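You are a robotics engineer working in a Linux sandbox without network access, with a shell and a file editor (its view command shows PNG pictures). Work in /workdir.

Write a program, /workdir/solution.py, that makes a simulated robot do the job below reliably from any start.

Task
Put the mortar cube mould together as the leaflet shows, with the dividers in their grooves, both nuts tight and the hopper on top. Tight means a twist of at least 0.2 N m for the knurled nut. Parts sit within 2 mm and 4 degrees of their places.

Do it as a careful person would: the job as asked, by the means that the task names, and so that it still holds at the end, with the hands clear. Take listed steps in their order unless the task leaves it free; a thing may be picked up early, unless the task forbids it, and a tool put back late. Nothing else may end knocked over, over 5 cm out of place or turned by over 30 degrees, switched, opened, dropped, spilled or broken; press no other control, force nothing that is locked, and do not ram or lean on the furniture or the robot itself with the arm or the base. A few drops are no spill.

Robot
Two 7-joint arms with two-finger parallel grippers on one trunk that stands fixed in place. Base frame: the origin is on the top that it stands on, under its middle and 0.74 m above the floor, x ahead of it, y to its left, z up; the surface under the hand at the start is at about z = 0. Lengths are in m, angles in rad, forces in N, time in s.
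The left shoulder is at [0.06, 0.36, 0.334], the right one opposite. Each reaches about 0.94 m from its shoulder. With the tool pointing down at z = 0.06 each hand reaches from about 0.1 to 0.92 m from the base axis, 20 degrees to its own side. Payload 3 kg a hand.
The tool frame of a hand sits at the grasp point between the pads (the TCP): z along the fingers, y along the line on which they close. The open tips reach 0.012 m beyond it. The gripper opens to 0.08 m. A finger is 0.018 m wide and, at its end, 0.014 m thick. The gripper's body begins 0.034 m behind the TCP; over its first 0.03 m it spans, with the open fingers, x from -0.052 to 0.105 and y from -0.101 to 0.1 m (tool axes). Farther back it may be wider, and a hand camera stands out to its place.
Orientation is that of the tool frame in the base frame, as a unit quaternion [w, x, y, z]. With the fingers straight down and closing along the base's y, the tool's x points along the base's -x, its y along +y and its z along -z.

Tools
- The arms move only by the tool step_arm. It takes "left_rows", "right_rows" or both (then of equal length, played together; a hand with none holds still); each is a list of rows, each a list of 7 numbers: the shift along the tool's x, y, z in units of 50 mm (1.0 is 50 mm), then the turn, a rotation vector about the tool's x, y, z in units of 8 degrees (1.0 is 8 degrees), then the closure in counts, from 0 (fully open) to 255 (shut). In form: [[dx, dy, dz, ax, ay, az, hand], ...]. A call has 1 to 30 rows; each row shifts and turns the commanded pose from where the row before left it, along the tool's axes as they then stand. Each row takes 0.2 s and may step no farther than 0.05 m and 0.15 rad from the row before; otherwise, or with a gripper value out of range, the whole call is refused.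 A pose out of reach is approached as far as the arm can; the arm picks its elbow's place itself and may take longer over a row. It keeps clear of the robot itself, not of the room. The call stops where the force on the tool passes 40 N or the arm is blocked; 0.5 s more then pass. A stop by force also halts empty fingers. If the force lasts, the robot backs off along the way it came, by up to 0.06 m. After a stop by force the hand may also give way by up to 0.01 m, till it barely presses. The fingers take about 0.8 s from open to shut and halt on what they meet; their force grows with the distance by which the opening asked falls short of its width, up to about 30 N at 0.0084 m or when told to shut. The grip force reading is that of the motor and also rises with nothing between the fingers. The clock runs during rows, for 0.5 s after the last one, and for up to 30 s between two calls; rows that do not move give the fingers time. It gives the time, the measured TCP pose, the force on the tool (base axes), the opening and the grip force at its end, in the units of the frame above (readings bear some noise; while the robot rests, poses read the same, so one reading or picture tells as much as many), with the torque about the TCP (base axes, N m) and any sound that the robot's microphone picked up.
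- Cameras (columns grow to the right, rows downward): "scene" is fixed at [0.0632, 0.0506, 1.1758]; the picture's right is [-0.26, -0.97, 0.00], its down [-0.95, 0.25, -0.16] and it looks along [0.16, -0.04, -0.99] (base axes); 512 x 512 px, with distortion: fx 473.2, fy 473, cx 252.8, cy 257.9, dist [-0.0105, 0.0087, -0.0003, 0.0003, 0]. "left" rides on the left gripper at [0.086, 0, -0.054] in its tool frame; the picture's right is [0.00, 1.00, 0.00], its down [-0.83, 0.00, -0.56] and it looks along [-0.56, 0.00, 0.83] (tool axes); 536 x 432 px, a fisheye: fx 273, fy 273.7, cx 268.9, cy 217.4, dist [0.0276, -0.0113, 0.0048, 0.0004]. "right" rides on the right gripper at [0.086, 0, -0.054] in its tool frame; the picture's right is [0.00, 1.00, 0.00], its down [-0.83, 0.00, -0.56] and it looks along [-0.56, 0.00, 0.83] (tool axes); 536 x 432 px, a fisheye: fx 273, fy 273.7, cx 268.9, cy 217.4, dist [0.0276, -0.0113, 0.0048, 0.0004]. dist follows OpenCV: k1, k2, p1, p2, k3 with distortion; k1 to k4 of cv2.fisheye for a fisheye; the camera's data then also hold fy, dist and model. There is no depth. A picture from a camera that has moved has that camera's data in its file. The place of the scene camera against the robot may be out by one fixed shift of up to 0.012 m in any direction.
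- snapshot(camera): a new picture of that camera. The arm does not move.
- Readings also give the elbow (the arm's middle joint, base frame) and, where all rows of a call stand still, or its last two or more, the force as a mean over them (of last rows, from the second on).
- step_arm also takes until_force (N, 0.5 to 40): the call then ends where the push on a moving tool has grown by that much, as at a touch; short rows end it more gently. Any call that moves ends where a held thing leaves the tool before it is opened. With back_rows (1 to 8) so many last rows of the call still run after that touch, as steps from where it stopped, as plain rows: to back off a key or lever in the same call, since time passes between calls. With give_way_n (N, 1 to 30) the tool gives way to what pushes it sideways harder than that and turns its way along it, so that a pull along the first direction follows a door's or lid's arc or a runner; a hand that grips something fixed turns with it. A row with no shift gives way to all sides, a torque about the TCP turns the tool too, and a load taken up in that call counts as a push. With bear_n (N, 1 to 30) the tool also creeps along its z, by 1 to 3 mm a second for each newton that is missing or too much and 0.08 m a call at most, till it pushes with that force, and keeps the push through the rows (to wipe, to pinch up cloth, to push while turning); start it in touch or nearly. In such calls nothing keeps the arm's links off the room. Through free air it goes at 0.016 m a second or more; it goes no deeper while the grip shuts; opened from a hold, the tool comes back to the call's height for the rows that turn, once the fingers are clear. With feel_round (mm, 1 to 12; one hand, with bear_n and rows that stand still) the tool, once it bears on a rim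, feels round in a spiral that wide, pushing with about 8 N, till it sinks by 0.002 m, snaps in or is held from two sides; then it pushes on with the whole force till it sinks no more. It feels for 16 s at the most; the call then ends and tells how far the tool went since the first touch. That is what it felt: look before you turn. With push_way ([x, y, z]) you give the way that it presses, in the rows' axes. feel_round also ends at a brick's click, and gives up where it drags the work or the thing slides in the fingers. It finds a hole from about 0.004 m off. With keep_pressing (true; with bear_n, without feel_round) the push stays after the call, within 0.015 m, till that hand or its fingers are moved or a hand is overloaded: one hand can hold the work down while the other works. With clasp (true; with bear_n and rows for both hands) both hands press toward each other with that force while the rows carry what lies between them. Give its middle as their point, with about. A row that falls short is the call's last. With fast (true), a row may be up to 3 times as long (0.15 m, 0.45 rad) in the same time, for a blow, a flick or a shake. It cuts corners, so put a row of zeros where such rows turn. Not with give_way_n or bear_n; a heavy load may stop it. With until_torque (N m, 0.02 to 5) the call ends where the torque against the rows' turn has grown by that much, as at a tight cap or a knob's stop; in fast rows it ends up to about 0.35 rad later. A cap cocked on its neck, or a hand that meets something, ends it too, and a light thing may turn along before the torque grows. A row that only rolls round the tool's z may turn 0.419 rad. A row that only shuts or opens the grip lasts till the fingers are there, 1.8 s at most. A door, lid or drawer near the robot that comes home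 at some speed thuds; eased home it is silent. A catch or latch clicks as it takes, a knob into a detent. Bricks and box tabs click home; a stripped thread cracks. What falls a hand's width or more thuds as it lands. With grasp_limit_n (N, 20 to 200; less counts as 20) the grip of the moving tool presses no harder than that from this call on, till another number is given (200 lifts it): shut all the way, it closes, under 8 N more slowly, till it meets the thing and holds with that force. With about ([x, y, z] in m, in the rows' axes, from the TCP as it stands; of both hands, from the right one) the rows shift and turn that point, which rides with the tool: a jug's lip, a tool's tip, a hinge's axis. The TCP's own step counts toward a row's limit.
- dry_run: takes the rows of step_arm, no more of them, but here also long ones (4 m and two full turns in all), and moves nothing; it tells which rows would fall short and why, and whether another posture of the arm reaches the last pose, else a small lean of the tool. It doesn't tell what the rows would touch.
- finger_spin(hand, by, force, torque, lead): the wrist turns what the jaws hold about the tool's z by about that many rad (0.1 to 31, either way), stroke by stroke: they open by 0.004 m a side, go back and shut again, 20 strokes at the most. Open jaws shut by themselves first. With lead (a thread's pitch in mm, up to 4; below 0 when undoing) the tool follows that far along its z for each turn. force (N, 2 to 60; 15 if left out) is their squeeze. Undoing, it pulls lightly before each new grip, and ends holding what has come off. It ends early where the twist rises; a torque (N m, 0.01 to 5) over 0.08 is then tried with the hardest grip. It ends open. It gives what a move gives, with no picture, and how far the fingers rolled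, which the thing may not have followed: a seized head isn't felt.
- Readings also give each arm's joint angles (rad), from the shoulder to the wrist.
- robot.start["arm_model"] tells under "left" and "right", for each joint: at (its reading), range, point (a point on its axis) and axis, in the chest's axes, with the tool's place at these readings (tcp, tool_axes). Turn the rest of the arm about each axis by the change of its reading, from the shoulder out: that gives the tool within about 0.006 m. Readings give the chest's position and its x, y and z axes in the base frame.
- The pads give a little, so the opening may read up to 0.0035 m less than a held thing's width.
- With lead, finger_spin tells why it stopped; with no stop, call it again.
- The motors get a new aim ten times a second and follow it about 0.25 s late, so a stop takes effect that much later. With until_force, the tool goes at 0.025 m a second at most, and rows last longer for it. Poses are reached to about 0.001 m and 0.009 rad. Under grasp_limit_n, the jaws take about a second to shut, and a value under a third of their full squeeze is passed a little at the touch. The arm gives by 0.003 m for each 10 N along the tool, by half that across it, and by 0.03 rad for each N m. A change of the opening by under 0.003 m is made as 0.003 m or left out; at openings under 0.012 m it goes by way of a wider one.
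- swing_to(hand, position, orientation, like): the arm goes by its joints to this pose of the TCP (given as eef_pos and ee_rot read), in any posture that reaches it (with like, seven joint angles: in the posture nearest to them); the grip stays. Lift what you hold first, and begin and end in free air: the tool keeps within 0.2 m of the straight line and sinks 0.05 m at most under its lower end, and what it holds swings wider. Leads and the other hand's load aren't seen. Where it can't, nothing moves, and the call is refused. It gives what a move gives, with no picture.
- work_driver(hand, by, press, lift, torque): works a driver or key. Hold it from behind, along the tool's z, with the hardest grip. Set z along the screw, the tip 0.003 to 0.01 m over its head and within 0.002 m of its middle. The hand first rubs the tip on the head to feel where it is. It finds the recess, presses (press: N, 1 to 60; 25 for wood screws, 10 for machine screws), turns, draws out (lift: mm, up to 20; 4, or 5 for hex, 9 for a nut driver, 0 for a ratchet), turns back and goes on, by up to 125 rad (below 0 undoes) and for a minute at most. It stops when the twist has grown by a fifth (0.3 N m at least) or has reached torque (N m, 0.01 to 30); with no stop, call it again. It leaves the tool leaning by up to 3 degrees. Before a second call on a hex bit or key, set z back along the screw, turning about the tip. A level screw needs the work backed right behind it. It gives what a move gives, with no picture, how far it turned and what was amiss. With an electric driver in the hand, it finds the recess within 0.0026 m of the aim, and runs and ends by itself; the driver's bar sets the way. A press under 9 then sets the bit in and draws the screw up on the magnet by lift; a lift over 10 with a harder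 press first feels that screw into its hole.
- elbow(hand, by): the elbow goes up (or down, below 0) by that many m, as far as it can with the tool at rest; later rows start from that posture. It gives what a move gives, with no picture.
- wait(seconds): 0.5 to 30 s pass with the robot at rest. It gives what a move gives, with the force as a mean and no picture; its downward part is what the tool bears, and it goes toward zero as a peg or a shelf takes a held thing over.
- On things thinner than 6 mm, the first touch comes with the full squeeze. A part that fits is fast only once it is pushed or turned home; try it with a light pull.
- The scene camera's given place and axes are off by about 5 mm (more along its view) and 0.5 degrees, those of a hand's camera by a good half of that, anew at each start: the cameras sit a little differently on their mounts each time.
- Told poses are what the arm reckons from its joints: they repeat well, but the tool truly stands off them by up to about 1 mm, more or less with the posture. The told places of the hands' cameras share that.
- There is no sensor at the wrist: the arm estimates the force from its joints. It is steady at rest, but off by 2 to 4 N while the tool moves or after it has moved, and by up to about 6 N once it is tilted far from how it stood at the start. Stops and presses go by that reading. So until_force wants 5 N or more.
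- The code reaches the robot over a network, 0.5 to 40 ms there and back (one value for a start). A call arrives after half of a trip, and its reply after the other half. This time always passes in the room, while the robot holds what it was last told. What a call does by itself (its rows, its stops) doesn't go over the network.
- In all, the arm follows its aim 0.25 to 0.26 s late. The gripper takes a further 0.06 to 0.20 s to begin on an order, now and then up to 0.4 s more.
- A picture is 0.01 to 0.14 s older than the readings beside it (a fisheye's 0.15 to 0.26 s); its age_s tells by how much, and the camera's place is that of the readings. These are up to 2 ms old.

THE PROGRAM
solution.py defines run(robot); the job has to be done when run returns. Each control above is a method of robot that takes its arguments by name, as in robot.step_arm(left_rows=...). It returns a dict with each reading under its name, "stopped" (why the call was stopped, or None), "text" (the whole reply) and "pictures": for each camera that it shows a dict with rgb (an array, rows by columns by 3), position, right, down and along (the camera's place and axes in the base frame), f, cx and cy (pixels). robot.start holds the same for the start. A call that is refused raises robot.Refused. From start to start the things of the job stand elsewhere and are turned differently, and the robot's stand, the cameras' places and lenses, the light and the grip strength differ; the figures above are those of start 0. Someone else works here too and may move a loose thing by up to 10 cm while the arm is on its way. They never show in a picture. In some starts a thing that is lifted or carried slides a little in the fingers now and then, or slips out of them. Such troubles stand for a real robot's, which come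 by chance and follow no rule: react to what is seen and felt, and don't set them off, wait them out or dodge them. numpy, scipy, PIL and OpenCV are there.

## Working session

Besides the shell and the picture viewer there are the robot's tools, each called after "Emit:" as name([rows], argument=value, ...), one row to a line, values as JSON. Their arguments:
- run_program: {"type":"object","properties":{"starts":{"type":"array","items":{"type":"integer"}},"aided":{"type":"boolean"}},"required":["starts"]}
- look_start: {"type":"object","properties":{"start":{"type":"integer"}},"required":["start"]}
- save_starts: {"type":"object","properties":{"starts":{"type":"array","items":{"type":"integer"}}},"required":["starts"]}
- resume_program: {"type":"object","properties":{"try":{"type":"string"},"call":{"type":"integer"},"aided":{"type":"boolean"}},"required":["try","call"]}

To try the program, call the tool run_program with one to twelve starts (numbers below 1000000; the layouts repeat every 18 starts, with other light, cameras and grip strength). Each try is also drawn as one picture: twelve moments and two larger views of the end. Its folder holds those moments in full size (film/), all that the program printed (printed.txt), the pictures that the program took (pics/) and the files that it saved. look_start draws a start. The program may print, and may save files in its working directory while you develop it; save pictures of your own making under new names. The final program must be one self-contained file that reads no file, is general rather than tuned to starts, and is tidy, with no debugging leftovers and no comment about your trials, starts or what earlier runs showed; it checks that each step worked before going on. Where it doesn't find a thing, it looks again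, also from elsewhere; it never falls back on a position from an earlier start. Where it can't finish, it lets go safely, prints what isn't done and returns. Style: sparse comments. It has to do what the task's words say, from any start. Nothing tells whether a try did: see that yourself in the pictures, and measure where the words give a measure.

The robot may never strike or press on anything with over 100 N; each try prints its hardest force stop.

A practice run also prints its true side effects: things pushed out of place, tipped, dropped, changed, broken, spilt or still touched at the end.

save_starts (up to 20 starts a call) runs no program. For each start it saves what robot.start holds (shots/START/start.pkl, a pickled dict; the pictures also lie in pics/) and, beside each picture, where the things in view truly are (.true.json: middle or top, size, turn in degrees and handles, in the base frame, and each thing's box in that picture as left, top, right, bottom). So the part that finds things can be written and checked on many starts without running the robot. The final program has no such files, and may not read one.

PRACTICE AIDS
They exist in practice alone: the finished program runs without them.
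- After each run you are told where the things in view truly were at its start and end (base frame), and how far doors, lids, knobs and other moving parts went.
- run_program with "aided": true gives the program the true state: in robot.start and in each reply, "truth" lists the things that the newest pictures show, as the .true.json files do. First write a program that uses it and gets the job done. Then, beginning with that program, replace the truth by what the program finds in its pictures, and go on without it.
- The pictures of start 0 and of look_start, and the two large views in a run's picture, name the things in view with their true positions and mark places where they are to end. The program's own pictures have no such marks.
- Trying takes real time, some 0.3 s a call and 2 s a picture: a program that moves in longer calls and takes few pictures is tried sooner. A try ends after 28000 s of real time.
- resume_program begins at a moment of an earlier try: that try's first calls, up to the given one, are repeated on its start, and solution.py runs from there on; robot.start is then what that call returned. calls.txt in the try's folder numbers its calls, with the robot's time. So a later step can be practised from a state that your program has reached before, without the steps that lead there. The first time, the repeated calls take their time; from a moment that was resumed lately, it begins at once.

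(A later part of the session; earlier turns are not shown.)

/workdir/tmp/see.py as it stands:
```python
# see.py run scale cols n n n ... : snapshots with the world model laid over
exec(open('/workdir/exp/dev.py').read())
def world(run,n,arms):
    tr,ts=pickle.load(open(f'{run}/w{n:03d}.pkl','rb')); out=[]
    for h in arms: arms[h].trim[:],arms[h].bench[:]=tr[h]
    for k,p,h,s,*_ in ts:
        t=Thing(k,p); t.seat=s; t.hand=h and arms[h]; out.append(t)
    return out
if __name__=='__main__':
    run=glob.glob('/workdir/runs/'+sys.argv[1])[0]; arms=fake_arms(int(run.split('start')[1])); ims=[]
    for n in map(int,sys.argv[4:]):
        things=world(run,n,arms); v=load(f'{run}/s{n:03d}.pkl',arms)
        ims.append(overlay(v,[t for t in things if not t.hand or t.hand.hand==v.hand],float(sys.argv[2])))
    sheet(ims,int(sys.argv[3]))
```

```bash
cd /workdir; f(){ grep -E '^##|REFUSED|^!!' runs/022_start$1/log.txt | grep -v seated | sed -E 's/ cpu [0-9]+//; s/\[[-0-9. ]+\] up/ up/; s/skew 0 //; s/^## //; s/\.0\b//g' | cut -c1-135; }; for s in 4 22 10; do echo "=== $s"; f $s | tail -9; done; for s in 3 12 5; do echo "=== $s"; f $s | tail -n +3 | head -52; done
```

```text
=== 4
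hunt base s17+5 [321.2 272 0] up [-0.00 0.00 1.00] 0.77
shoved None base [336 271.8 0][0 0 -45.7] [321.2 272 0][0 0 -41.3]
workable True
hunt base s23+5 [344.9 257.3 0] up [0.00 -0.00 1.00] 0.75
shoved None base [358.3 254.3 0][0 0 -47.8] [344.9 257.3 0][0 0 -45.9]
hunt base s29+5 [345.7 256.4 0] up [0.00 -0.00 1.00] 0.83
shoved Trouble('the base does not slide') base [380.5 236.8 0][0 0 -52.3] [345.7 256.4 0][0 0 -46]
!! Traceback (most recent call last):
c149 end
=== 22
shoved None base [330 280.6 0][0 0 -48.4] [309.9 293.1 0][0 0 -32.9]
hunt base s23+5 [308.7 268 0] up [0.00 -0.00 1.00] 0.69
shoved None base [315.2 269.6 0][0 0 -52.1] [308.7 268 0][0 0 -45.3]
workable True
hunt base s29+5 [331.7 278.8 0] up [-0.00 0.00 1.00] 0.67
shoved None base [329.4 278.7 0][0 0 -64.7] [331.7 278.8 0][0 0 -58.1]
hunt base s35+5 [350.8 282 0] up [0.00 0.00 1.00] 0.66
shoved None base [354.2 284.6 0][0 0 -77.5] [350.8 282 0][0 0 -68.3]
c174 end
=== 10
c85 plan side wall left 0 from [259 -129] grasp [0 0] pitch 0 seat [0 54]
c113 plan side wall right 0.3 from [234 244] grasp [0 0] pitch 0 seat [0 -54]
c146 plan clamp bar right 0.1 from [143 193] grasp [0 0] pitch -10 to [400 240 0][0 0 -45]
c172 plan shove clamp bar left [-94 217.8 19.3][-150.4 -42.2 -62.3] [50 1.2 0] [43.3 221.1 0][0 0 1.4]
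hunt clamp bar s48+3 [45 223.5 -0.7] up [0.00 -0.04 1.00] 0.89
shoved None clamp bar [43.3 221.1 0][0 0 1.4] [45 223.5 -0.7][-0.3 3.8 -177.9]
c202 plan clamp bar None
!! Traceback (most recent call last):
c202 end
=== 3
c117 plan side wall right 1.8 from [165 -64] grasp [24 0] pitch 20 seat [0 54]
toppled side wall
hunt side wall s36+5 [303.2 -109.8 7] up [0.00 1.00 0.00] 0.93
c151 plan side wall left 11.3 from [303 -110] grasp [-85 9] pitch 0 to [320 -100 109][69.3 69.3 -69.3]
c182 plan side wall left 1.9 from [321 -141] grasp [94 0] pitch -45 to [360 -120 40][-68.9 -166.3 -0]
!! REFUSED step_arm the side wall slipped out of the fingers []
c196 TROUBLE Missing('the side wall slipped out of the fingers')
hunt side wall s52+5 [542.2 -89.9 18.1] up [-0.04 0.37 0.93] 0.39
hunt side wall s57+5 [584.5 60 11.7] up [-0.00 -0.14 0.99] 0.27
!! REFUSED swing_to the right arm refused: it found no way there; nothing moved [-0.60 -0.60 0.00 1.90 0.00 1.84 -0.60]
hunt side wall s62+5 [567.4 -14.6 17.9] up [-0.20 -0.87 0.46] 0.36
hunt side wall s67+5 [-6.9 -243.1 30.6] up [-0.23 0.72 0.66] 0.15
!! REFUSED swing_to the left arm refused: it found no way there; nothing moved [0.87 -0.93 0.04 2.60 -0.19 0.35 -0.19]
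hunt side wall s72+5 [-40.7 -283.2 7.2] up [0.04 -0.99 0.16] 0.42
hunt side wall s77+5 [573 50.2 6] up [0.04 0.80 0.60] 0.15
hunt side wall s82+5 [644.5 -737.8 0] up [-0.00 0.00 1.00] 0.36
hunt side wall s87+5 [-41 183.7 0.4] up [-0.01 0.53 0.85] 0.21
hunt side wall s92+5 [-39.6 -436 6.9] up [0.01 -0.96 0.28] 0.41
hunt side wall s97+5 [559.6 760.9 9.8] up [0.11 -0.55 0.83] 0.27
hunt side wall s102+5 [-51.1 435.8 7.4] up [-0.01 -0.96 0.28] 0.39
GAVE UP side wall Lost('the side wall was not found again')
c427 TROUBLE Lost('the side wall was not found again')
hunt side wall s107+5 [553.7 -121 15.9] up [0.04 -0.51 0.86] 0.28
hunt side wall s112+5 [578.2 49.8 2.8] up [-0.00 -0.25 0.97] 0.21
hunt side wall s117+5 [564.4 -98.4 12.4] up [0.13 -0.65 0.74] 0.39
hunt side wall s122+5 [6.8 -241.7 39.5] up [-0.38 -0.67 0.64] 0.24
hunt side wall s127+5 [-79 -168.8 0.1] up [-0.00 0.22 0.98] 0.21
hunt side wall s132+5 [578.8 88.5 4.7] up [0.04 -0.83 0.56] 0.10
hunt side wall s137+5 [651 -768 4.4] up [-0.03 0.00 1.00] 0.38
!! REFUSED swing_to the left arm refused: it found no way there; nothing moved [-1.26 0.27 1.01 2.45 -0.28 1.68 0.18]
hunt side wall s142+5 [-33.2 168.5 2.5] up [-0.00 -0.85 0.53] 0.31
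hunt side wall s147+5 [-31.8 -437.4 6.9] up [0.01 -0.96 0.29] 0.50
c619 plan shove side wall right [-155.2 -406.9 18.3][161.7 -15.8 67] [19.6 -3.9 0] [-16.5 -437.7 7][-89.7 8.1 -8.1]
shoved Missing('the side wall is not where it was') side wall [-16.5 -437.7 7][-89.7 8.1 -8.1] [-31.8 -437.4 6.9][-73.2 6.9 -9.8]
c625 TROUBLE Missing('the side wall is not where it was')
hunt side wall s153+2 [83.9 -563.2 28.6] up [-0.26 -0.88 0.39] 0.70
c631 plan side wall right 13.5 from [84 -563] grasp [-95 -9] pitch 0 to [320 -580 109][69.3 69.3 -69.3]
c636 TROUBLE Missing('the side wall is not where it was')
hunt side wall s156+5 [-40.5 -437.2 8.3] up [0.01 -0.94 0.34] 0.32
hunt side wall s161+5 [2.4 -444.2 6.7] up [0.01 -0.96 0.28] 0.42
hunt side wall s166+5 [-78.1 -172.3 3.3] up [0.00 0.65 0.76] 0.18
hunt side wall s171+5 [649 -759.6 4] up [-0.04 0.00 1.00] 0.49
hunt side wall s176+5 [443.7 -140.8 7] up [0.00 -1.00 0.00] 0.95
c736 plan side wall left 19 from [444 -141] grasp [-85 -6] pitch 0 to [345.9 -134.1 7][-84.9 35.2 -35.2]
c763 plan divider right 1 from [343 261] grasp [0 0] pitch 0 seat [72 -27]
toppled divider
hunt divider s192+5 [269.5 107.3 3.9] up [0.00 1.00 0.00] 0.88
c800 plan divider right 2.6 from [270 107] grasp [0 12] pitch 64 to [320 160 0][-0 0 135]
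c826 plan divider right 0 from [320 159] grasp [0 0] pitch 0 seat [72 -27]
c826 plan clamp bar left 0.5 from [483 277] grasp [25 0] pitch 0 seat [98 0]
GAVE UP clamp bar Missing('the clamp bar is not where it was')
c837 TROUBLE Missing('the clamp bar is not where it was')
=== 12
c120 plan side wall left 2.2 from [172 562] grasp [0 0] pitch 0 seat [0 54]
!! REFUSED swing_to the left arm refused: it found no way there; nothing moved [0.35 0.04 -0.91 2.59 -1.29 0.20 -2.52]
toppled side wall
hunt side wall s36+5 [325 -189.1 5.2] up [0.00 0.88 0.47] 0.85
c165 plan side wall right 0 from [508 -117] grasp [0 -48] pitch 0 to [560 -400 0][0 0 0]
c193 plan shove side wall left [280.8 -141.6 15.5][167.5 65.8 0] [64.6 -69.6 0] [385.6 -254.4 7][40.1 -102.2 -102.2]
hunt side wall s49+5 [355.9 -221.3 7] up [-0.00 1.00 0.00] 0.90
shoved None side wall [385.6 -254.4 7][40.1 -102.2 -102.2] [355.9 -221.3 7][85.4 33.5 33.5]
c226 plan side wall right 8.9 from [356 -221] grasp [0 9] pitch 0 to [340 -240 109][127.3 0 127.3]
c252 plan side wall right 1.8 from [341 -240] grasp [94 0] pitch 45 to [400 -200 0][0 0 180]
c280 plan side wall left 0.1 from [400 -200] grasp [0 0] pitch 0 seat [0 54]
c280 plan side wall right 0.1 from [400 -200] grasp [0 0] pitch 0 seat [0 -54]
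c281 TROUBLE Trouble("the right arm was stopped: stopped (right hand): the arm was blocked (arm near the robot's body); the commanded p
c281 plan side wall right 0 from [400 -200] grasp [0 0] pitch 0 seat [0 -54]
c312 plan divider right 1 from [319 -54] grasp [0 0] pitch 0 seat [72 -27]
toppled divider
hunt divider s80+5 [484.9 -71.9 3.9] up [0.00 1.00 0.00] 0.92
c345 plan divider left 2.6 from [485 -72] grasp [0 12] pitch 64 to [480 -40 0][-0 0 180]
c374 plan divider left 0 from [481 -41] grasp [0 0] pitch 0 seat [72 -27]
c374 plan clamp bar left 0.5 from [523 516] grasp [-25 0] pitch 0 seat [98 0]
toppled clamp bar
hunt clamp bar s96+5 [468.2 -113 17.8] up [-0.00 -0.05 -1.00] 0.79
c415 plan shove clamp bar right [481.5 -184.1 16.5][76.9 162.7 0] [73.4 60.3 0] [504.8 -102.8 18][2.8 -180 -0]
hunt clamp bar s102+5 [489.1 -86.6 18] up [-0.00 0.00 -1.00] 0.88
shoved None clamp bar [504.8 -102.8 18][2.8 -180 -0] [489.1 -86.6 18][178.5 -23.1 -0]
c442 plan clamp bar right 9.1 from [489 -87] grasp [44 0] pitch -45 to [511 -80 68.3][127.3 0 127.3]
c470 TROUBLE Missing('the clamp bar is not where it was')
hunt clamp bar s114+5 [576.1 76.1 11.7] up [0.03 -1.00 -0.04] 0.40
hunt clamp bar s119+5 [573.6 141.6 7.8] up [-0.00 -1.00 0.10] 0.44
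hunt clamp bar s124+5 [516.9 -58.8 66.7] up [0.91 0.39 -0.16] 0.38
hunt clamp bar s129+5 [128.8 222.2 0] up [-0.00 -0.00 1.00] 0.93
c541 plan clamp bar right 2.2 from [129 222] grasp [-58 0] pitch 26 to [440 40 0][0 0 180]
c566 plan clamp bar right 1.2 from [439 40] grasp [-25 0] pitch 10 seat [98 0]
c566 plan nut left 0 from [427 591] grasp [0 0] pitch 0 seat [98 0]
toppled nut
hunt nut s145+5 [480.3 -140.1 -0.3] up [-0.00 0.00 1.00] 0.68
c602 plan nut left 0 from [480 -140] grasp [0 0] pitch 0 seat [98 0]
c602 plan divider left 0 from [481 -41] grasp [0 0] pitch 0 seat [72 -27]
toppled divider
hunt divider s154+5 [487.9 -51 22.3] up [1.00 -0.00 0.00] 0.81
c635 plan divider right 2.6 from [488 -51] grasp [7 0] pitch -64 to [480 -40 40][-0 -180 -0]
c664 plan divider left 0 from [480 -41] grasp [0 0] pitch 0 seat [72 -27]
c667 end
=== 5
c118 plan side wall left 0.7 from [128 -174] grasp [0 0] pitch -10 seat [0 54]
toppled side wall
hunt side wall s36+5 [391.5 -432.9 0] up [-0.00 0.00 1.00] 0.76
c164 plan side wall right 0.3 from [392 -433] grasp [0 0] pitch 0 seat [0 54]
c164 plan side wall right 0.3 from [392 -433] grasp [0 0] pitch 0 seat [0 -54]
c196 plan divider left 0.9 from [303 -161] grasp [0 0] pitch 0 seat [24 -27]
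toppled divider
hunt divider s53+5 [381.2 -360.9 3.9] up [0.00 -1.00 0.00] 0.85
c241 plan divider right 2.9 from [381 -361] grasp [0 -12] pitch -64 to [400 -360 40][-166.3 -68.9 0]
c270 plan divider left 0.3 from [400 -361] grasp [0 0] pitch 0 seat [24 -27]
c270 plan clamp bar left 0.5 from [404 265] grasp [25 0] pitch 0 seat [98 0]
toppled clamp bar
hunt clamp bar s69+5 [426.1 298.8 17.7] up [-0.00 0.05 -1.00] 0.72
c312 plan clamp bar left 0 from [537 383] grasp [0 0] pitch 0 to [520 600 0][0 0 -45]
c337 plan clamp bar left 0 from [456 201] grasp [0 0] pitch 0 to [520 -80 0][0 0 -45]
c363 plan clamp bar right 0.2 from [352 393] grasp [0 0] pitch 10 to [520 0 0][-0 -0 -90]
!! REFUSED step_arm the nut slipped out of the fingers []
c381 TROUBLE Missing('the nut slipped out of the fingers')
hunt nut s92+5 [361.2 388.1 13] up [1.00 -0.00 0.05] 0.65
c406 plan clamp bar left 1.7 from [361 388] grasp [4 0] pitch -45 to [358.1 601.9 3.6][21.2 -8.8 133.6]
c436 plan shove clamp bar left [492.2 269.6 16.5][8 -179.8 -0] [-8.4 94.6 0] [438.3 334.7 18][157.9 86.5 0]
hunt clamp bar s105+5 [416.5 330.4 18] up [-0.00 0.00 -1.00] 0.70
shoved None clamp bar [438.3 334.7 18][157.9 86.5 0] [416.5 330.4 18][168.8 62.4 -0]
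c465 plan clamp bar right 9 from [417 330] grasp [0 0] pitch 26 to [406.4 273.6 68.3][-100.8 41.8 100.8]
c494 plan clamp bar left 5.1 from [407 274] grasp [-53 0] pitch 45 to [400 320 0][-0 -0 90]
c525 plan clamp bar left 0.7 from [400 320] grasp [25 0] pitch 0 seat [98 0]
c525 plan nut left 0 from [364 603] grasp [0 0] pitch 0 seat [98 0]
toppled nut
hunt nut s128+5 [417.8 472 -1.4] up [-0.02 -0.07 1.00] 0.64
c561 plan nut left 1 from [418 472] grasp [0 0] pitch 20 seat [-98 0]
c561 plan divider left 0.3 from [400 -361] grasp [0 0] pitch 0 seat [-24 -27]
!! REFUSED swing_to the left arm refused: it found no way there; nothing moved [0.72 1.05 0.67 1.38 0.65 0.01 1.77]
toppled divider
hunt divider s137+5 [399.8 -380.5 22.3] up [1.00 -0.00 0.00] 0.70
c608 plan divider right 2.8 from [400 -380] grasp [7 0] pitch 64 to [400 -400 0][0 0 90]
!! REFUSED step_arm the divider slipped out of the fingers []
c622 TROUBLE Missing('the divider slipped out of the fingers')
hunt divider s146+5 [400 -386 22.3] up [1.00 -0.00 0.00] 0.79
c643 plan divider right 2.7 from [400 -386] grasp [7 0] pitch 64 to [400 -440 0][0 0 90]
c670 plan divider right 0.2 from [400 -439] grasp [0 0] pitch 0 seat [72 -27]
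c673 end
```

```bash
cd /workdir && f(){ grep -E '^##|REFUSED|^!!' runs/022_start$1/log.txt | grep -v 'seat' | sed -E 's/ cpu [0-9]+//; s/\[[-0-9. ]+\] up/ up/; s/skew 0 //; s/^## //; s/\.0\b//g' | cut -c1-110; }; for s in 0 13 16 18 21; do echo "=== $s"; f $s | grep -v toppled | head -32; done; echo; f 3 | tail -n +50;  grep -h 'passed its limit' runs/022_start{4,22}/log.txt | cut -c1-170; grep -h -A2 'until_force=10' runs/022_start{4,22}/log.txt | grep -E 'n=1[0-9] |n=[6-9] ' | cut -c1-100
```

```text
=== 0
c120 plan side wall left 3.8 from [127 -231] grasp [84 0] pitch 10 to [360 -440 0][0 0 135]
hunt side wall s36+5 [262.3 -500.4 0] up [-0.00 0.00 1.00] 0.93
hunt divider s53+5 [362.1 259.2 3.9] up [0.00 1.00 0.00] 0.86
c226 plan divider right 9.6 from [362 259] grasp [17 12] pitch 0 to [345.9 294.1 22.3][100.8 -41.8 100.8]
c255 plan divider left 3.2 from [347 294] grasp [7 0] pitch 64 to [400 280 0][0 0 135]
!! REFUSED swing_to the left arm refused: it found no way there; nothing moved [-0.98 -0.00 1.89 2.31 1.78 0.0
!! REFUSED swing_to the left arm refused: it found no way there; nothing moved [-1.66 0.80 1.27 2.85 2.21 0.42
hunt clamp bar s76+5 [402.5 -483.2 10] up [-0.00 -1.00 -0.00] 0.95
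c337 plan clamp bar right 9.3 from [402 -483] grasp [-44 -6] pitch -0 to [366.4 -486.4 68.3][-100.8 41.8 100.8
c368 plan clamp bar left 4.4 from [365 -487] grasp [-53 0] pitch 45 to [360 -480 0][-0 0 -45]
!! REFUSED swing_to the left arm refused: it found no way there; nothing moved [1.37 1.12 -0.21 1.18 -0.89 0.2
hunt nut s99+5 [386.7 416.2 -0.3] up [-0.00 0.00 1.00] 0.72
hunt divider s108+5 [377.5 287.4 22.3] up [1.00 -0.00 0.00] 0.80
c477 plan divider right 2.6 from [378 287] grasp [7 0] pitch 64 to [360 280 0][-0 -0 -135]
c510 end
=== 13
hunt side wall s36+5 [472.1 285.4 0] up [0.00 -0.00 1.00] 0.87
hunt divider s53+5 [462.9 253.3 3.9] up [0.00 1.00 0.00] 0.80
c242 plan divider right 2.9 from [463 253] grasp [0 12] pitch 64 to [440 280 0][0 -0 -135]
hunt clamp bar s69+5 [549.3 230.2 0] up [-0.00 -0.00 1.00] 0.97
hunt nut s78+5 [569.3 339.8 -0.3] up [-0.00 0.00 1.00] 0.75
hunt divider s87+5 [388 280.1 22.3] up [-1.00 -0.00 0.00] 0.87
c394 plan divider left 2.5 from [388 280] grasp [-7 0] pitch 64 to [440 280 0][-0 0 -0]
c426 end
=== 16
hunt side wall s36+5 [554.9 424.2 0] up [-0.00 -0.00 1.00] 0.92
!! REFUSED swing_to the right arm refused: it found no way there; nothing moved [0.92 1.28 0.64 0.95 -0.58 0.4
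hunt divider s53+5 [309.7 465.7 3.9] up [-0.00 1.00 0.00] 0.82
c228 plan divider left 2.8 from [310 466] grasp [0 12] pitch 64 to [320 560 0][-0 0 180]
hunt clamp bar s69+5 [434.4 -349.2 18] up [-0.00 -0.00 -1.00] 0.72
c298 plan clamp bar right 10.4 from [434 -349] grasp [0 0] pitch 26 to [406.4 -313.6 68.3][100.8 41.8 -100.8]
c327 plan clamp bar right 5.1 from [407 -313] grasp [-53 0] pitch 45 to [400 -360 0][-0 -0 180]
!! REFUSED swing_to the right arm refused: it found no way there; nothing moved [0.58 -0.25 -0.55 2.51 0.98 0.
hunt nut s92+5 [525.8 493.5 -0.3] up [-0.00 -0.00 1.00] 0.77
hunt divider s101+5 [299.8 462.9 3.9] up [0.00 -1.00 0.00] 0.85
c432 plan divider left 4.4 from [300 463] grasp [0 -12] pitch -64 to [360 480 40][-166.3 68.9 0]
c462 end
=== 18
c120 plan side wall left 3.6 from [128 -229] grasp [84 0] pitch -10 to [360 -440 0][0 0 135]
GAVE UP side wall Trouble("the left hand did not get through: stopped in row 3 (left hand): the force on the t
c137 TROUBLE Trouble("the left hand did not get through: stopped in row 3 (left hand): the force on the tool c
hunt divider s51+5 [370.2 251.8 3.9] up [-0.00 -1.00 0.00] 0.83
c218 plan divider left 3.5 from [370 252] grasp [0 -12] pitch 64 to [400 280 0][-0 -0 -45]
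hunt clamp bar s67+5 [398.6 -475.6 0] up [0.00 -0.00 1.00] 0.92
hunt nut s76+5 [411.6 430.2 -0.3] up [-0.00 0.00 1.00] 0.71
hunt divider s85+5 [402.3 310.5 22.3] up [1.00 0.00 0.00] 0.82
c366 plan divider right 3.1 from [402 310] grasp [7 0] pitch 64 to [400 320 0][-0 -0 -135]
c399 end
=== 21
hunt side wall s36+5 [267.8 -79.9 0] up [-0.00 0.00 1.00] 0.93
hunt divider s53+5 [316.5 -97.7 3.9] up [0.00 -1.00 0.00] 0.81
c219 plan divider left 3.4 from [317 -98] grasp [0 -12] pitch -64 to [320 -40 40][68.9 166.3 -0]
hunt clamp bar s69+5 [518 280 10] up [0.00 1.00 -0.00] 0.84
c283 plan clamp bar right 9 from [518 280] grasp [0 6] pitch 0 to [511 280 68.3][127.3 -0 127.3]
c313 plan clamp bar left 3.6 from [511 280] grasp [53 0] pitch 45 to [520 320 0][-0 -0 -135]
c320 TROUBLE Missing('the clamp bar is not where it was')
hunt clamp bar s82+5 [582.8 339.6 0] up [0.00 -0.00 1.00] 0.89
hunt nut s82+5 [612.4 271.3 -0.3] up [-0.00 0.00 1.00] 0.74
hunt nut s91+5 [390.3 478.4 -0.3] up [-0.00 -0.00 1.00] 0.73
hunt divider s100+5 [299.5 -80.6 22.3] up [1.00 0.00 0.00] 0.80
c410 plan divider left 2.7 from [300 -81] grasp [7 0] pitch -64 to [320 -80 40][-68.9 -166.3 -0]
c440 end

toppled nut
hunt nut s215+5 [468.6 460.1 -0.3] up [-0.00 0.00 1.00] 0.73
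toppled divider
hunt divider s224+5 [427 371 22.3] up [1.00 0.00 0.00] 0.56
c935 plan divider left 3.1 from [427 371] grasp [7 0] pitch 64 to [520 360 0][-0 -0 -135]
c964 end
c131 251s step_arm l n=13  p=[441.6 235.9 32.0] F=[-3.2 4.1 3.9] Tz=0.0 w=0.0 | stopped in row 6 (left hand): the force on the tool passed its limit at 40 N (the readings
c63 106s step_arm l n=17  p=[244.4 390.7 37.2] F=[-2.6 -1.5 -1.3] Tz=-0.33 w=0.0 | stopped in row 8 (left hand): the force on the tool passed its limit at 43 N (the readi
c152 287s step_arm l n=17  p=[359.0 391.5 38.0] F=[-2.1 -1.2 -0.6] Tz=-0.36 w=0.0099 | stopped in row 17 (left hand): the force on the tool passed its limit at 42 N (the 
c66 116s step_arm r n=17  p=[425.9 264.3 34.2] F=[-17.1 13.1 7.1] Tz=-0.08 w=0.0
c100 188s step_arm r n=13  p=[441.0 236.7 32.3] F=[-21.5 9.4 7.4] Tz=-0.16 w=0.0
c131 251s step_arm l n=13  p=[441.6 235.9 32.0] F=[-3.2 4.1 3.9] Tz=0.0 w=0.0 | stopped in row 6 (le
c63 106s step_arm l n=17  p=[244.4 390.7 37.2] F=[-2.6 -1.5 -1.3] Tz=-0.33 w=0.0 | stopped in row 8 
c94 168s step_arm r n=17  p=[415.1 252.7 36.0] F=[-3.2 16.0 3.4] Tz=0.14 w=0.0
c125 233s step_arm l n=17  p=[319.8 387.1 37.1] F=[-26.2 -6.0 17.8] Tz=-0.08 w=0.0
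c152 287s step_arm l n=17  p=[359.0 391.5 38.0] F=[-2.1 -1.2 -0.6] Tz=-0.36 w=0.0099 | stopped in ro
```

```bash
cd /workdir && export OMP_NUM_THREADS=1; cat src/c_viewhunt.py; python tmp/see.py 022_start3 1 3 51 52 53 54 55 56
```

```text
# ---------------------------------------------------------------- finding a part that may lie any way

MATERIALS = {"middle wall": "bright steel", "side wall": "bright steel", "divider": "bright brass", "nut": "brass",
             "clamp bar": "red", "hopper": "blue", "base": "steel", "rack": "wood"}
FLAT_KINDS = ("base", "rack")
ANY_WAY = np.array([3 * MM] * 3 + [6 * DEG] * 3)
QUARTER_TURNS = Rotation.create_group("O").as_matrix()
BINS = 12


def direction_bins(v):
    return np.rint(np.arctan2(v[..., 1], v[..., 0]) * BINS / np.pi).astype(int) % BINS


def stray_edges(view, known):
    """For each direction, how far every pixel is from an edge that none of the known things explains."""
    dx, dy = (cv2.Sobel(view.smooth, cv2.CV_32F, *order) for order in ((1, 0), (0, 1)))
    edges = (cv2.Canny(dx.astype(np.int16), dy.astype(np.int16), 22, 45, L2gradient=True) > 0) & (view.free > 0)
    across = 0.5 * np.angle(sum(cv2.blur(t.sum(2), (3, 3)) * k for t, k in ((dx * dx - dy * dy, 1), (dx * dy, 2j))))
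    maps = np.array([~edges | (np.abs(wrap(across + np.pi / 2 - k * np.pi / BINS, np.pi)) > 0.33) for k in range(BINS)])
    maps = maps.astype(np.uint8)
    for thing in known:
        e = Edges(view, thing, known, 0, 0)
        for uv, k in zip(np.rint(e.uv).astype(int).tolist(), direction_bins(e.normal) + BINS // 2):
            for near in (-1, 0, 1):
                cv2.circle(maps[(k + near) % BINS], uv, 2, 1, -1)
    return np.array([cv2.distanceTransform(m, cv2.DIST_L2, 3) for m in maps])


class Hunt:
    """Breeds poses of a part, starting where its colour shows, till they fit the stray edges of several views."""

    def __init__(self, views, thing, known, centre, reach=0.2):
        self.views, self.kind, self.known, self.shape = views, thing.kind, known, thing.shape
        self.random = np.random.default_rng(0)
        self.maps = [stray_edges(view, known) for view in views]
        self.middle = self.shape.extent()[0].mean(0)
        self.corner = np.r_[centre - reach, 0]
        self.heights = self.height_map(2 * reach)
        self.open, self.seeds = self.colour_seeds(2 * reach)
        self.sights = cKDTree(unit(self.random.normal(size=(300, 3))))
        self.points, self.tangents, self.lengths = (np.array(column) for column in zip(*map(self.aspect, self.sights.data)))
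        self.hull = self.shape.points[::len(self.shape.points) // 60 + 1] - self.middle

    def height_map(self, size):
        heights = np.zeros((int(size / MM),) * 2, np.float32)
        boxes = [apply(t.pose, list(itertools.product(*box.T))) for t in self.known if not t.hand
                 for box in (t.shape.extent() if t.kind == "leaflet" else t.shape.boxes)]
        for corners in sorted(boxes, key=lambda corners: corners[:, 2].max()):
            outline = cv2.convexHull(np.rint((corners - self.corner)[:, 1::-1] / MM).astype(np.int32))
            cv2.fillConvexPoly(heights, outline, corners[:, 2].max())
        return cv2.erode(heights, np.ones((5, 5)))

    def colour_seeds(self, size):
        """Which cells of the space each view looks into, and the cells in which all see the part's colour."""
        cells = (int(size / CELL),) * 2 + (int(0.1 / CELL),)
        P = self.corner + (np.indices(cells).reshape(3, -1).T + 0.5) * CELL
        free = np.flatnonzero(P[:, 2] > self.lookup(self.heights, P, MM))
        seen, colour = np.zeros((len(self.views), len(P)), bool), np.zeros(len(P))
        for view, shown in zip(self.views, seen):
            i = free[view.shows(P[free])]
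            for thing in self.known:
                near = np.flatnonzero(hidden_by(thing.shape.extent(), view.place(thing), view.eye, P[i], 0))
                i = np.delete(i, near[hidden_by(thing.shape.boxes, view.place(thing), view.eye, P[i[near]], 0)])
            u, v = view.project(P[i]).astype(int).T
            shown[i] = True
            colour[i] += shade(MATERIALS[self.kind], np.log((view.rgb + 4) / (view.bench + 4)))[v, u]
        odds = (colour / (seen.sum(0) + 1)) ** 6 + 1e-12
        return seen.reshape(-1, *cells), P[self.random.choice(len(P), 40000, p=odds / odds.sum())]

    def aspect(self, sight):
        """Some of the edge points seen from a direction, their tangents, and the length that each stands for."""
        shape, eye = self.shape, self.middle + 0.3 * sight
        points = shape.outline_from(eye)
        weight = ~hidden_by(shape.boxes, np.eye(4), eye, points) * np.linalg.norm(np.cross(shape.tangents, sight), axis=1)
        some = np.searchsorted(np.cumsum(weight), (np.arange(36) + 0.5) / 36 * weight.sum())
        return points[some] - self.middle, shape.tangents[some], weight.sum() / len(points) / 36

    def lookup(self, table, P, cell):
        index = np.clip(((P - self.corner) / cell).astype(int)[..., :table.ndim], 0, np.array(table.shape) - 1)
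        return table[tuple(np.moveaxis(index, -1, 0))]

    def clearance(self, R, p):
        P = self.hull @ R.transpose(0, 2, 1) + p[:, None]
        return P[..., 2] - self.lookup(self.heights, P, MM)

    def score(self, R, p, blur):
        gaps = self.clearance(R, p)
        total = -60 * np.clip(-gaps - blur / 2, 0, 0.01).mean(1) - 2 * np.maximum(gaps.min(1) - blur, 0)
        for view, maps, seen in zip(self.views, self.maps, self.open):
            k = self.sights.query(unit(np.einsum("ni,nij->nj", view.eye - p, R)))[1]
            P = self.points[k] @ R.transpose(0, 2, 1) + p[:, None]
            uv = view.project(P)
            bins = direction_bins(view.project(P + MM * self.tangents[k] @ R.transpose(0, 2, 1)) - uv)
            u, v = np.moveaxis(np.clip(np.rint(uv).astype(int), 0, np.array(maps.shape[:0:-1]) - 1), -1, 0)
            match = 1 / (1 + (np.minimum(maps[bins, v, u], 99) * MM / blur) ** 2) - 0.3
            total += (match * self.lookup(seen, P, CELL)).sum(1) * self.lengths[k] / len(self.views)
        return total

    def poses(self):
        random, n = self.random, len(self.seeds)
        size = np.ptp(self.shape.extent()[0], axis=0)
        radii = np.sqrt(size @ size - size ** 2) / 2.5
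        steady = QUARTER_TURNS[np.abs(QUARTER_TURNS[:, 2]) @ size < 0.05]
        if self.kind in FLAT_KINDS:
            steady, radii[:2] = np.eye(3)[None], np.inf
        lean = random.normal(size=(n, 3)) * np.minimum(0.015 / radii, 0.5) * (random.random((n, 1)) < 0.6)
        R = turns(2, random.uniform(0, 7, n)) @ random.choice(steady, n) @ Rotation.from_rotvec(lean).as_matrix()
        boxes = random.choice(self.shape.boxes, n)
        p = self.seeds - np.einsum("nij,nj->ni", R, random.uniform(boxes[:, 0], boxes[:, 1]) - self.middle)
        p[:, 2] -= self.clearance(R, p).min(1)
        score = np.concatenate([self.score(R[k:k + 4000], p[k:k + 4000], 4 * MM) for k in range(0, n, 4000)])
        for count, blur in zip(np.geomspace(400, 12, 28).astype(int), np.geomspace(4 * MM, 1.2 * MM, 28)):
            order = np.argsort(-score)[:3000]
            corners = np.c_[p[order], (R[order] * size).reshape(-1, 9) / 2]
            twins = cKDTree(corners).query_pairs(2.5 * blur, output_type="ndarray")[:, 1]
            parents = np.repeat(np.delete(order, twins)[:count], 20)
            steps = random.normal(size=(len(parents), 6)) * random.exponential(blur / 2, (len(parents), 1))
            steps *= random.random(steps.shape) < 0.6
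            turn = Rotation.from_rotvec(steps[:, 3:] / radii).as_matrix()
            steps[::20], turn[::20], turn[1::20] = 0, np.eye(3), random.choice(steady, len(parents) // 20)
            R, p = R[parents] @ turn, p[parents] + np.einsum("nij,nj->ni", R[parents], steps[:, :3])
            score = self.score(R, p, blur)
            best = score.reshape(-1, 20).argmax(1) + np.arange(0, len(score), 20)
            R, p, score = R[best], p[best], score[best]
        return [frame(p[k] - R[k] @ self.middle, R[k]) for k in np.argsort(-score)]

    def worth(self, thing):
        fit(self.views, [(thing, ANY_WAY)], self.known)
        edges = [Edges(view, thing, self.known, 2.5, 0) for view in self.views]
        return sum(e.length @ (e.found() - 0.5) for e in edges if len(e))

    def best(self):
        """The pose that fits best, also when the part is turned over, and how well the views bear it out."""
        found = max((Thing(self.kind, pose, self.shape) for pose in self.poses()[:4]), key=self.worth)
        size = np.ptp(self.shape.extent()[0], axis=0)
        alike = [frame(self.middle - R @ self.middle, R) for R in QUARTER_TURNS
                 if np.abs(np.abs(R) @ size - size).max() < 0.006 and (R[2, 2] > 0.9 or self.kind not in FLAT_KINDS)]
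        found = max((Thing(self.kind, found.pose @ turn, self.shape) for turn in alike), key=self.worth)
        share, length = support(self.views, found, self.known)
        sunk = -np.median(self.clearance(found.pose[None, :3, :3], apply(found.pose, [self.middle])))
        pose = settled(self.kind, found.pose)
        if apart(pose, found.pose)[1] * np.median(size) > 1.8 * MM or apart(pose, found.pose)[1] * size.max() > 4 * MM:
            pose = found.pose
        elif apart(pose, grounded(self.kind, pose))[0] < 2.5 * MM:
            pose = grounded(self.kind, pose)
        return righted(self.kind, pose), share * (length > 150 and sunk < 0)
```

View /workdir/tmp/m.png

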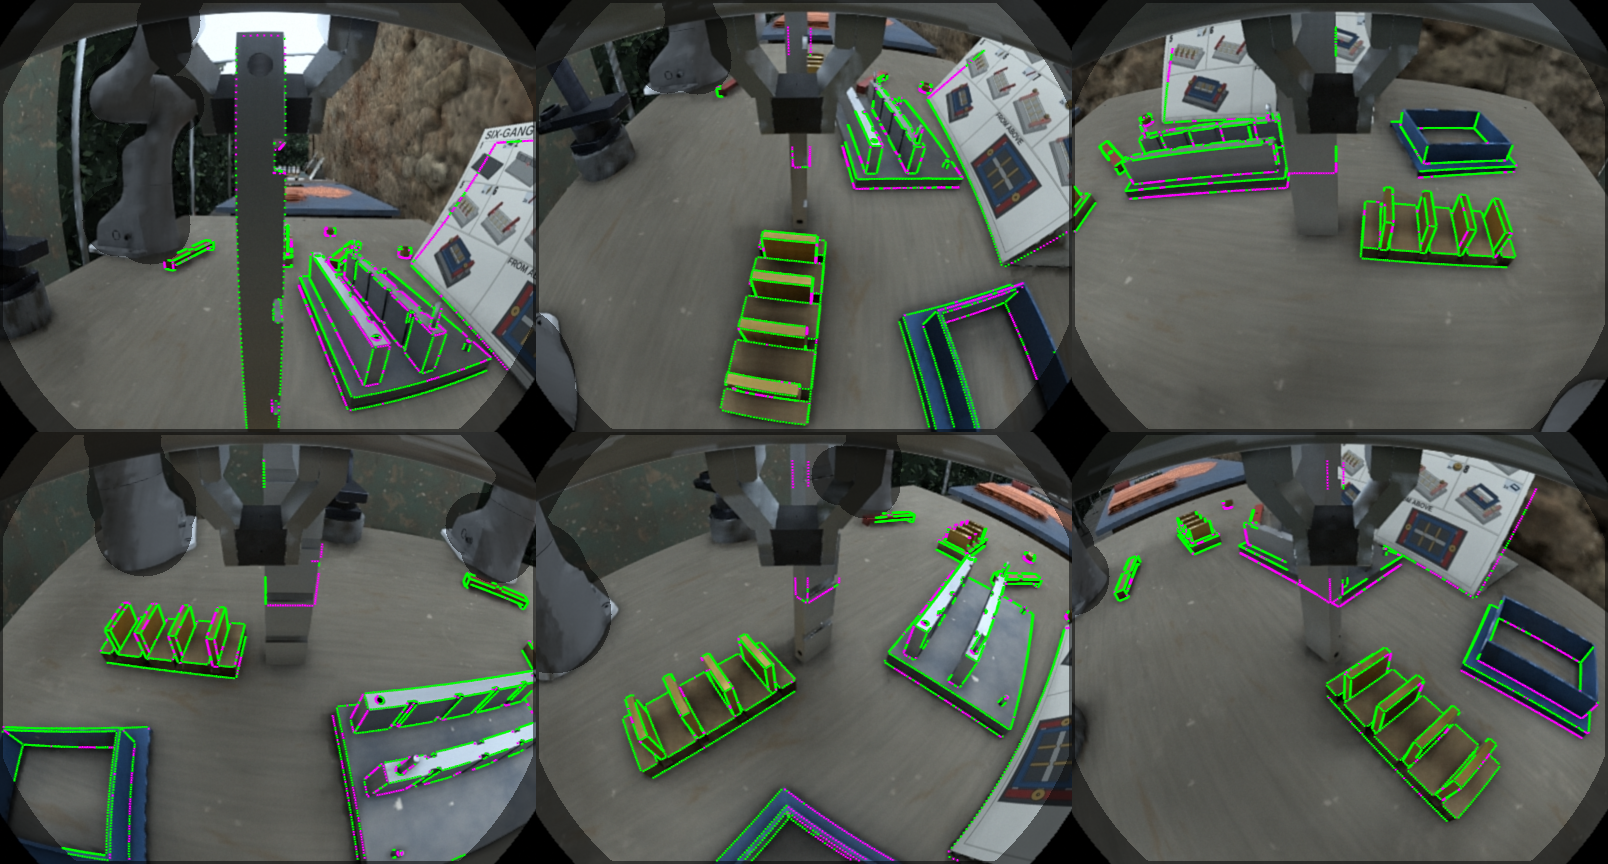

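```bash
cd /workdir && wc -l src/*.py && cat mk.sh && cat tmp/sub.py
```

```text
   187 src/a_geom.py
   177 src/b_shapes.py
   243 src/c_view.py
   243 src/c_viewfind.py
   149 src/c_viewhunt.py
   152 src/d_arm.py
   347 src/e_robot.py
   381 src/f_plan.py
   545 src/g_job.py
  2424 total
#!/bin/sh
cd /workdir; cat src/*.py exp/rec.py exp/rec2.py "$@" > solution.py; python -m pyflakes solution.py 2>/dev/null | head; python -m py_compile solution.py
def sub(f,a,b):
    f='/workdir/src/'+f if '/' not in f else '/workdir/'+f
    s=open(f).read(); assert s.count(a)==1,(f,a,s.count(a)); open(f,'w').write(s.replace(a,b))
```

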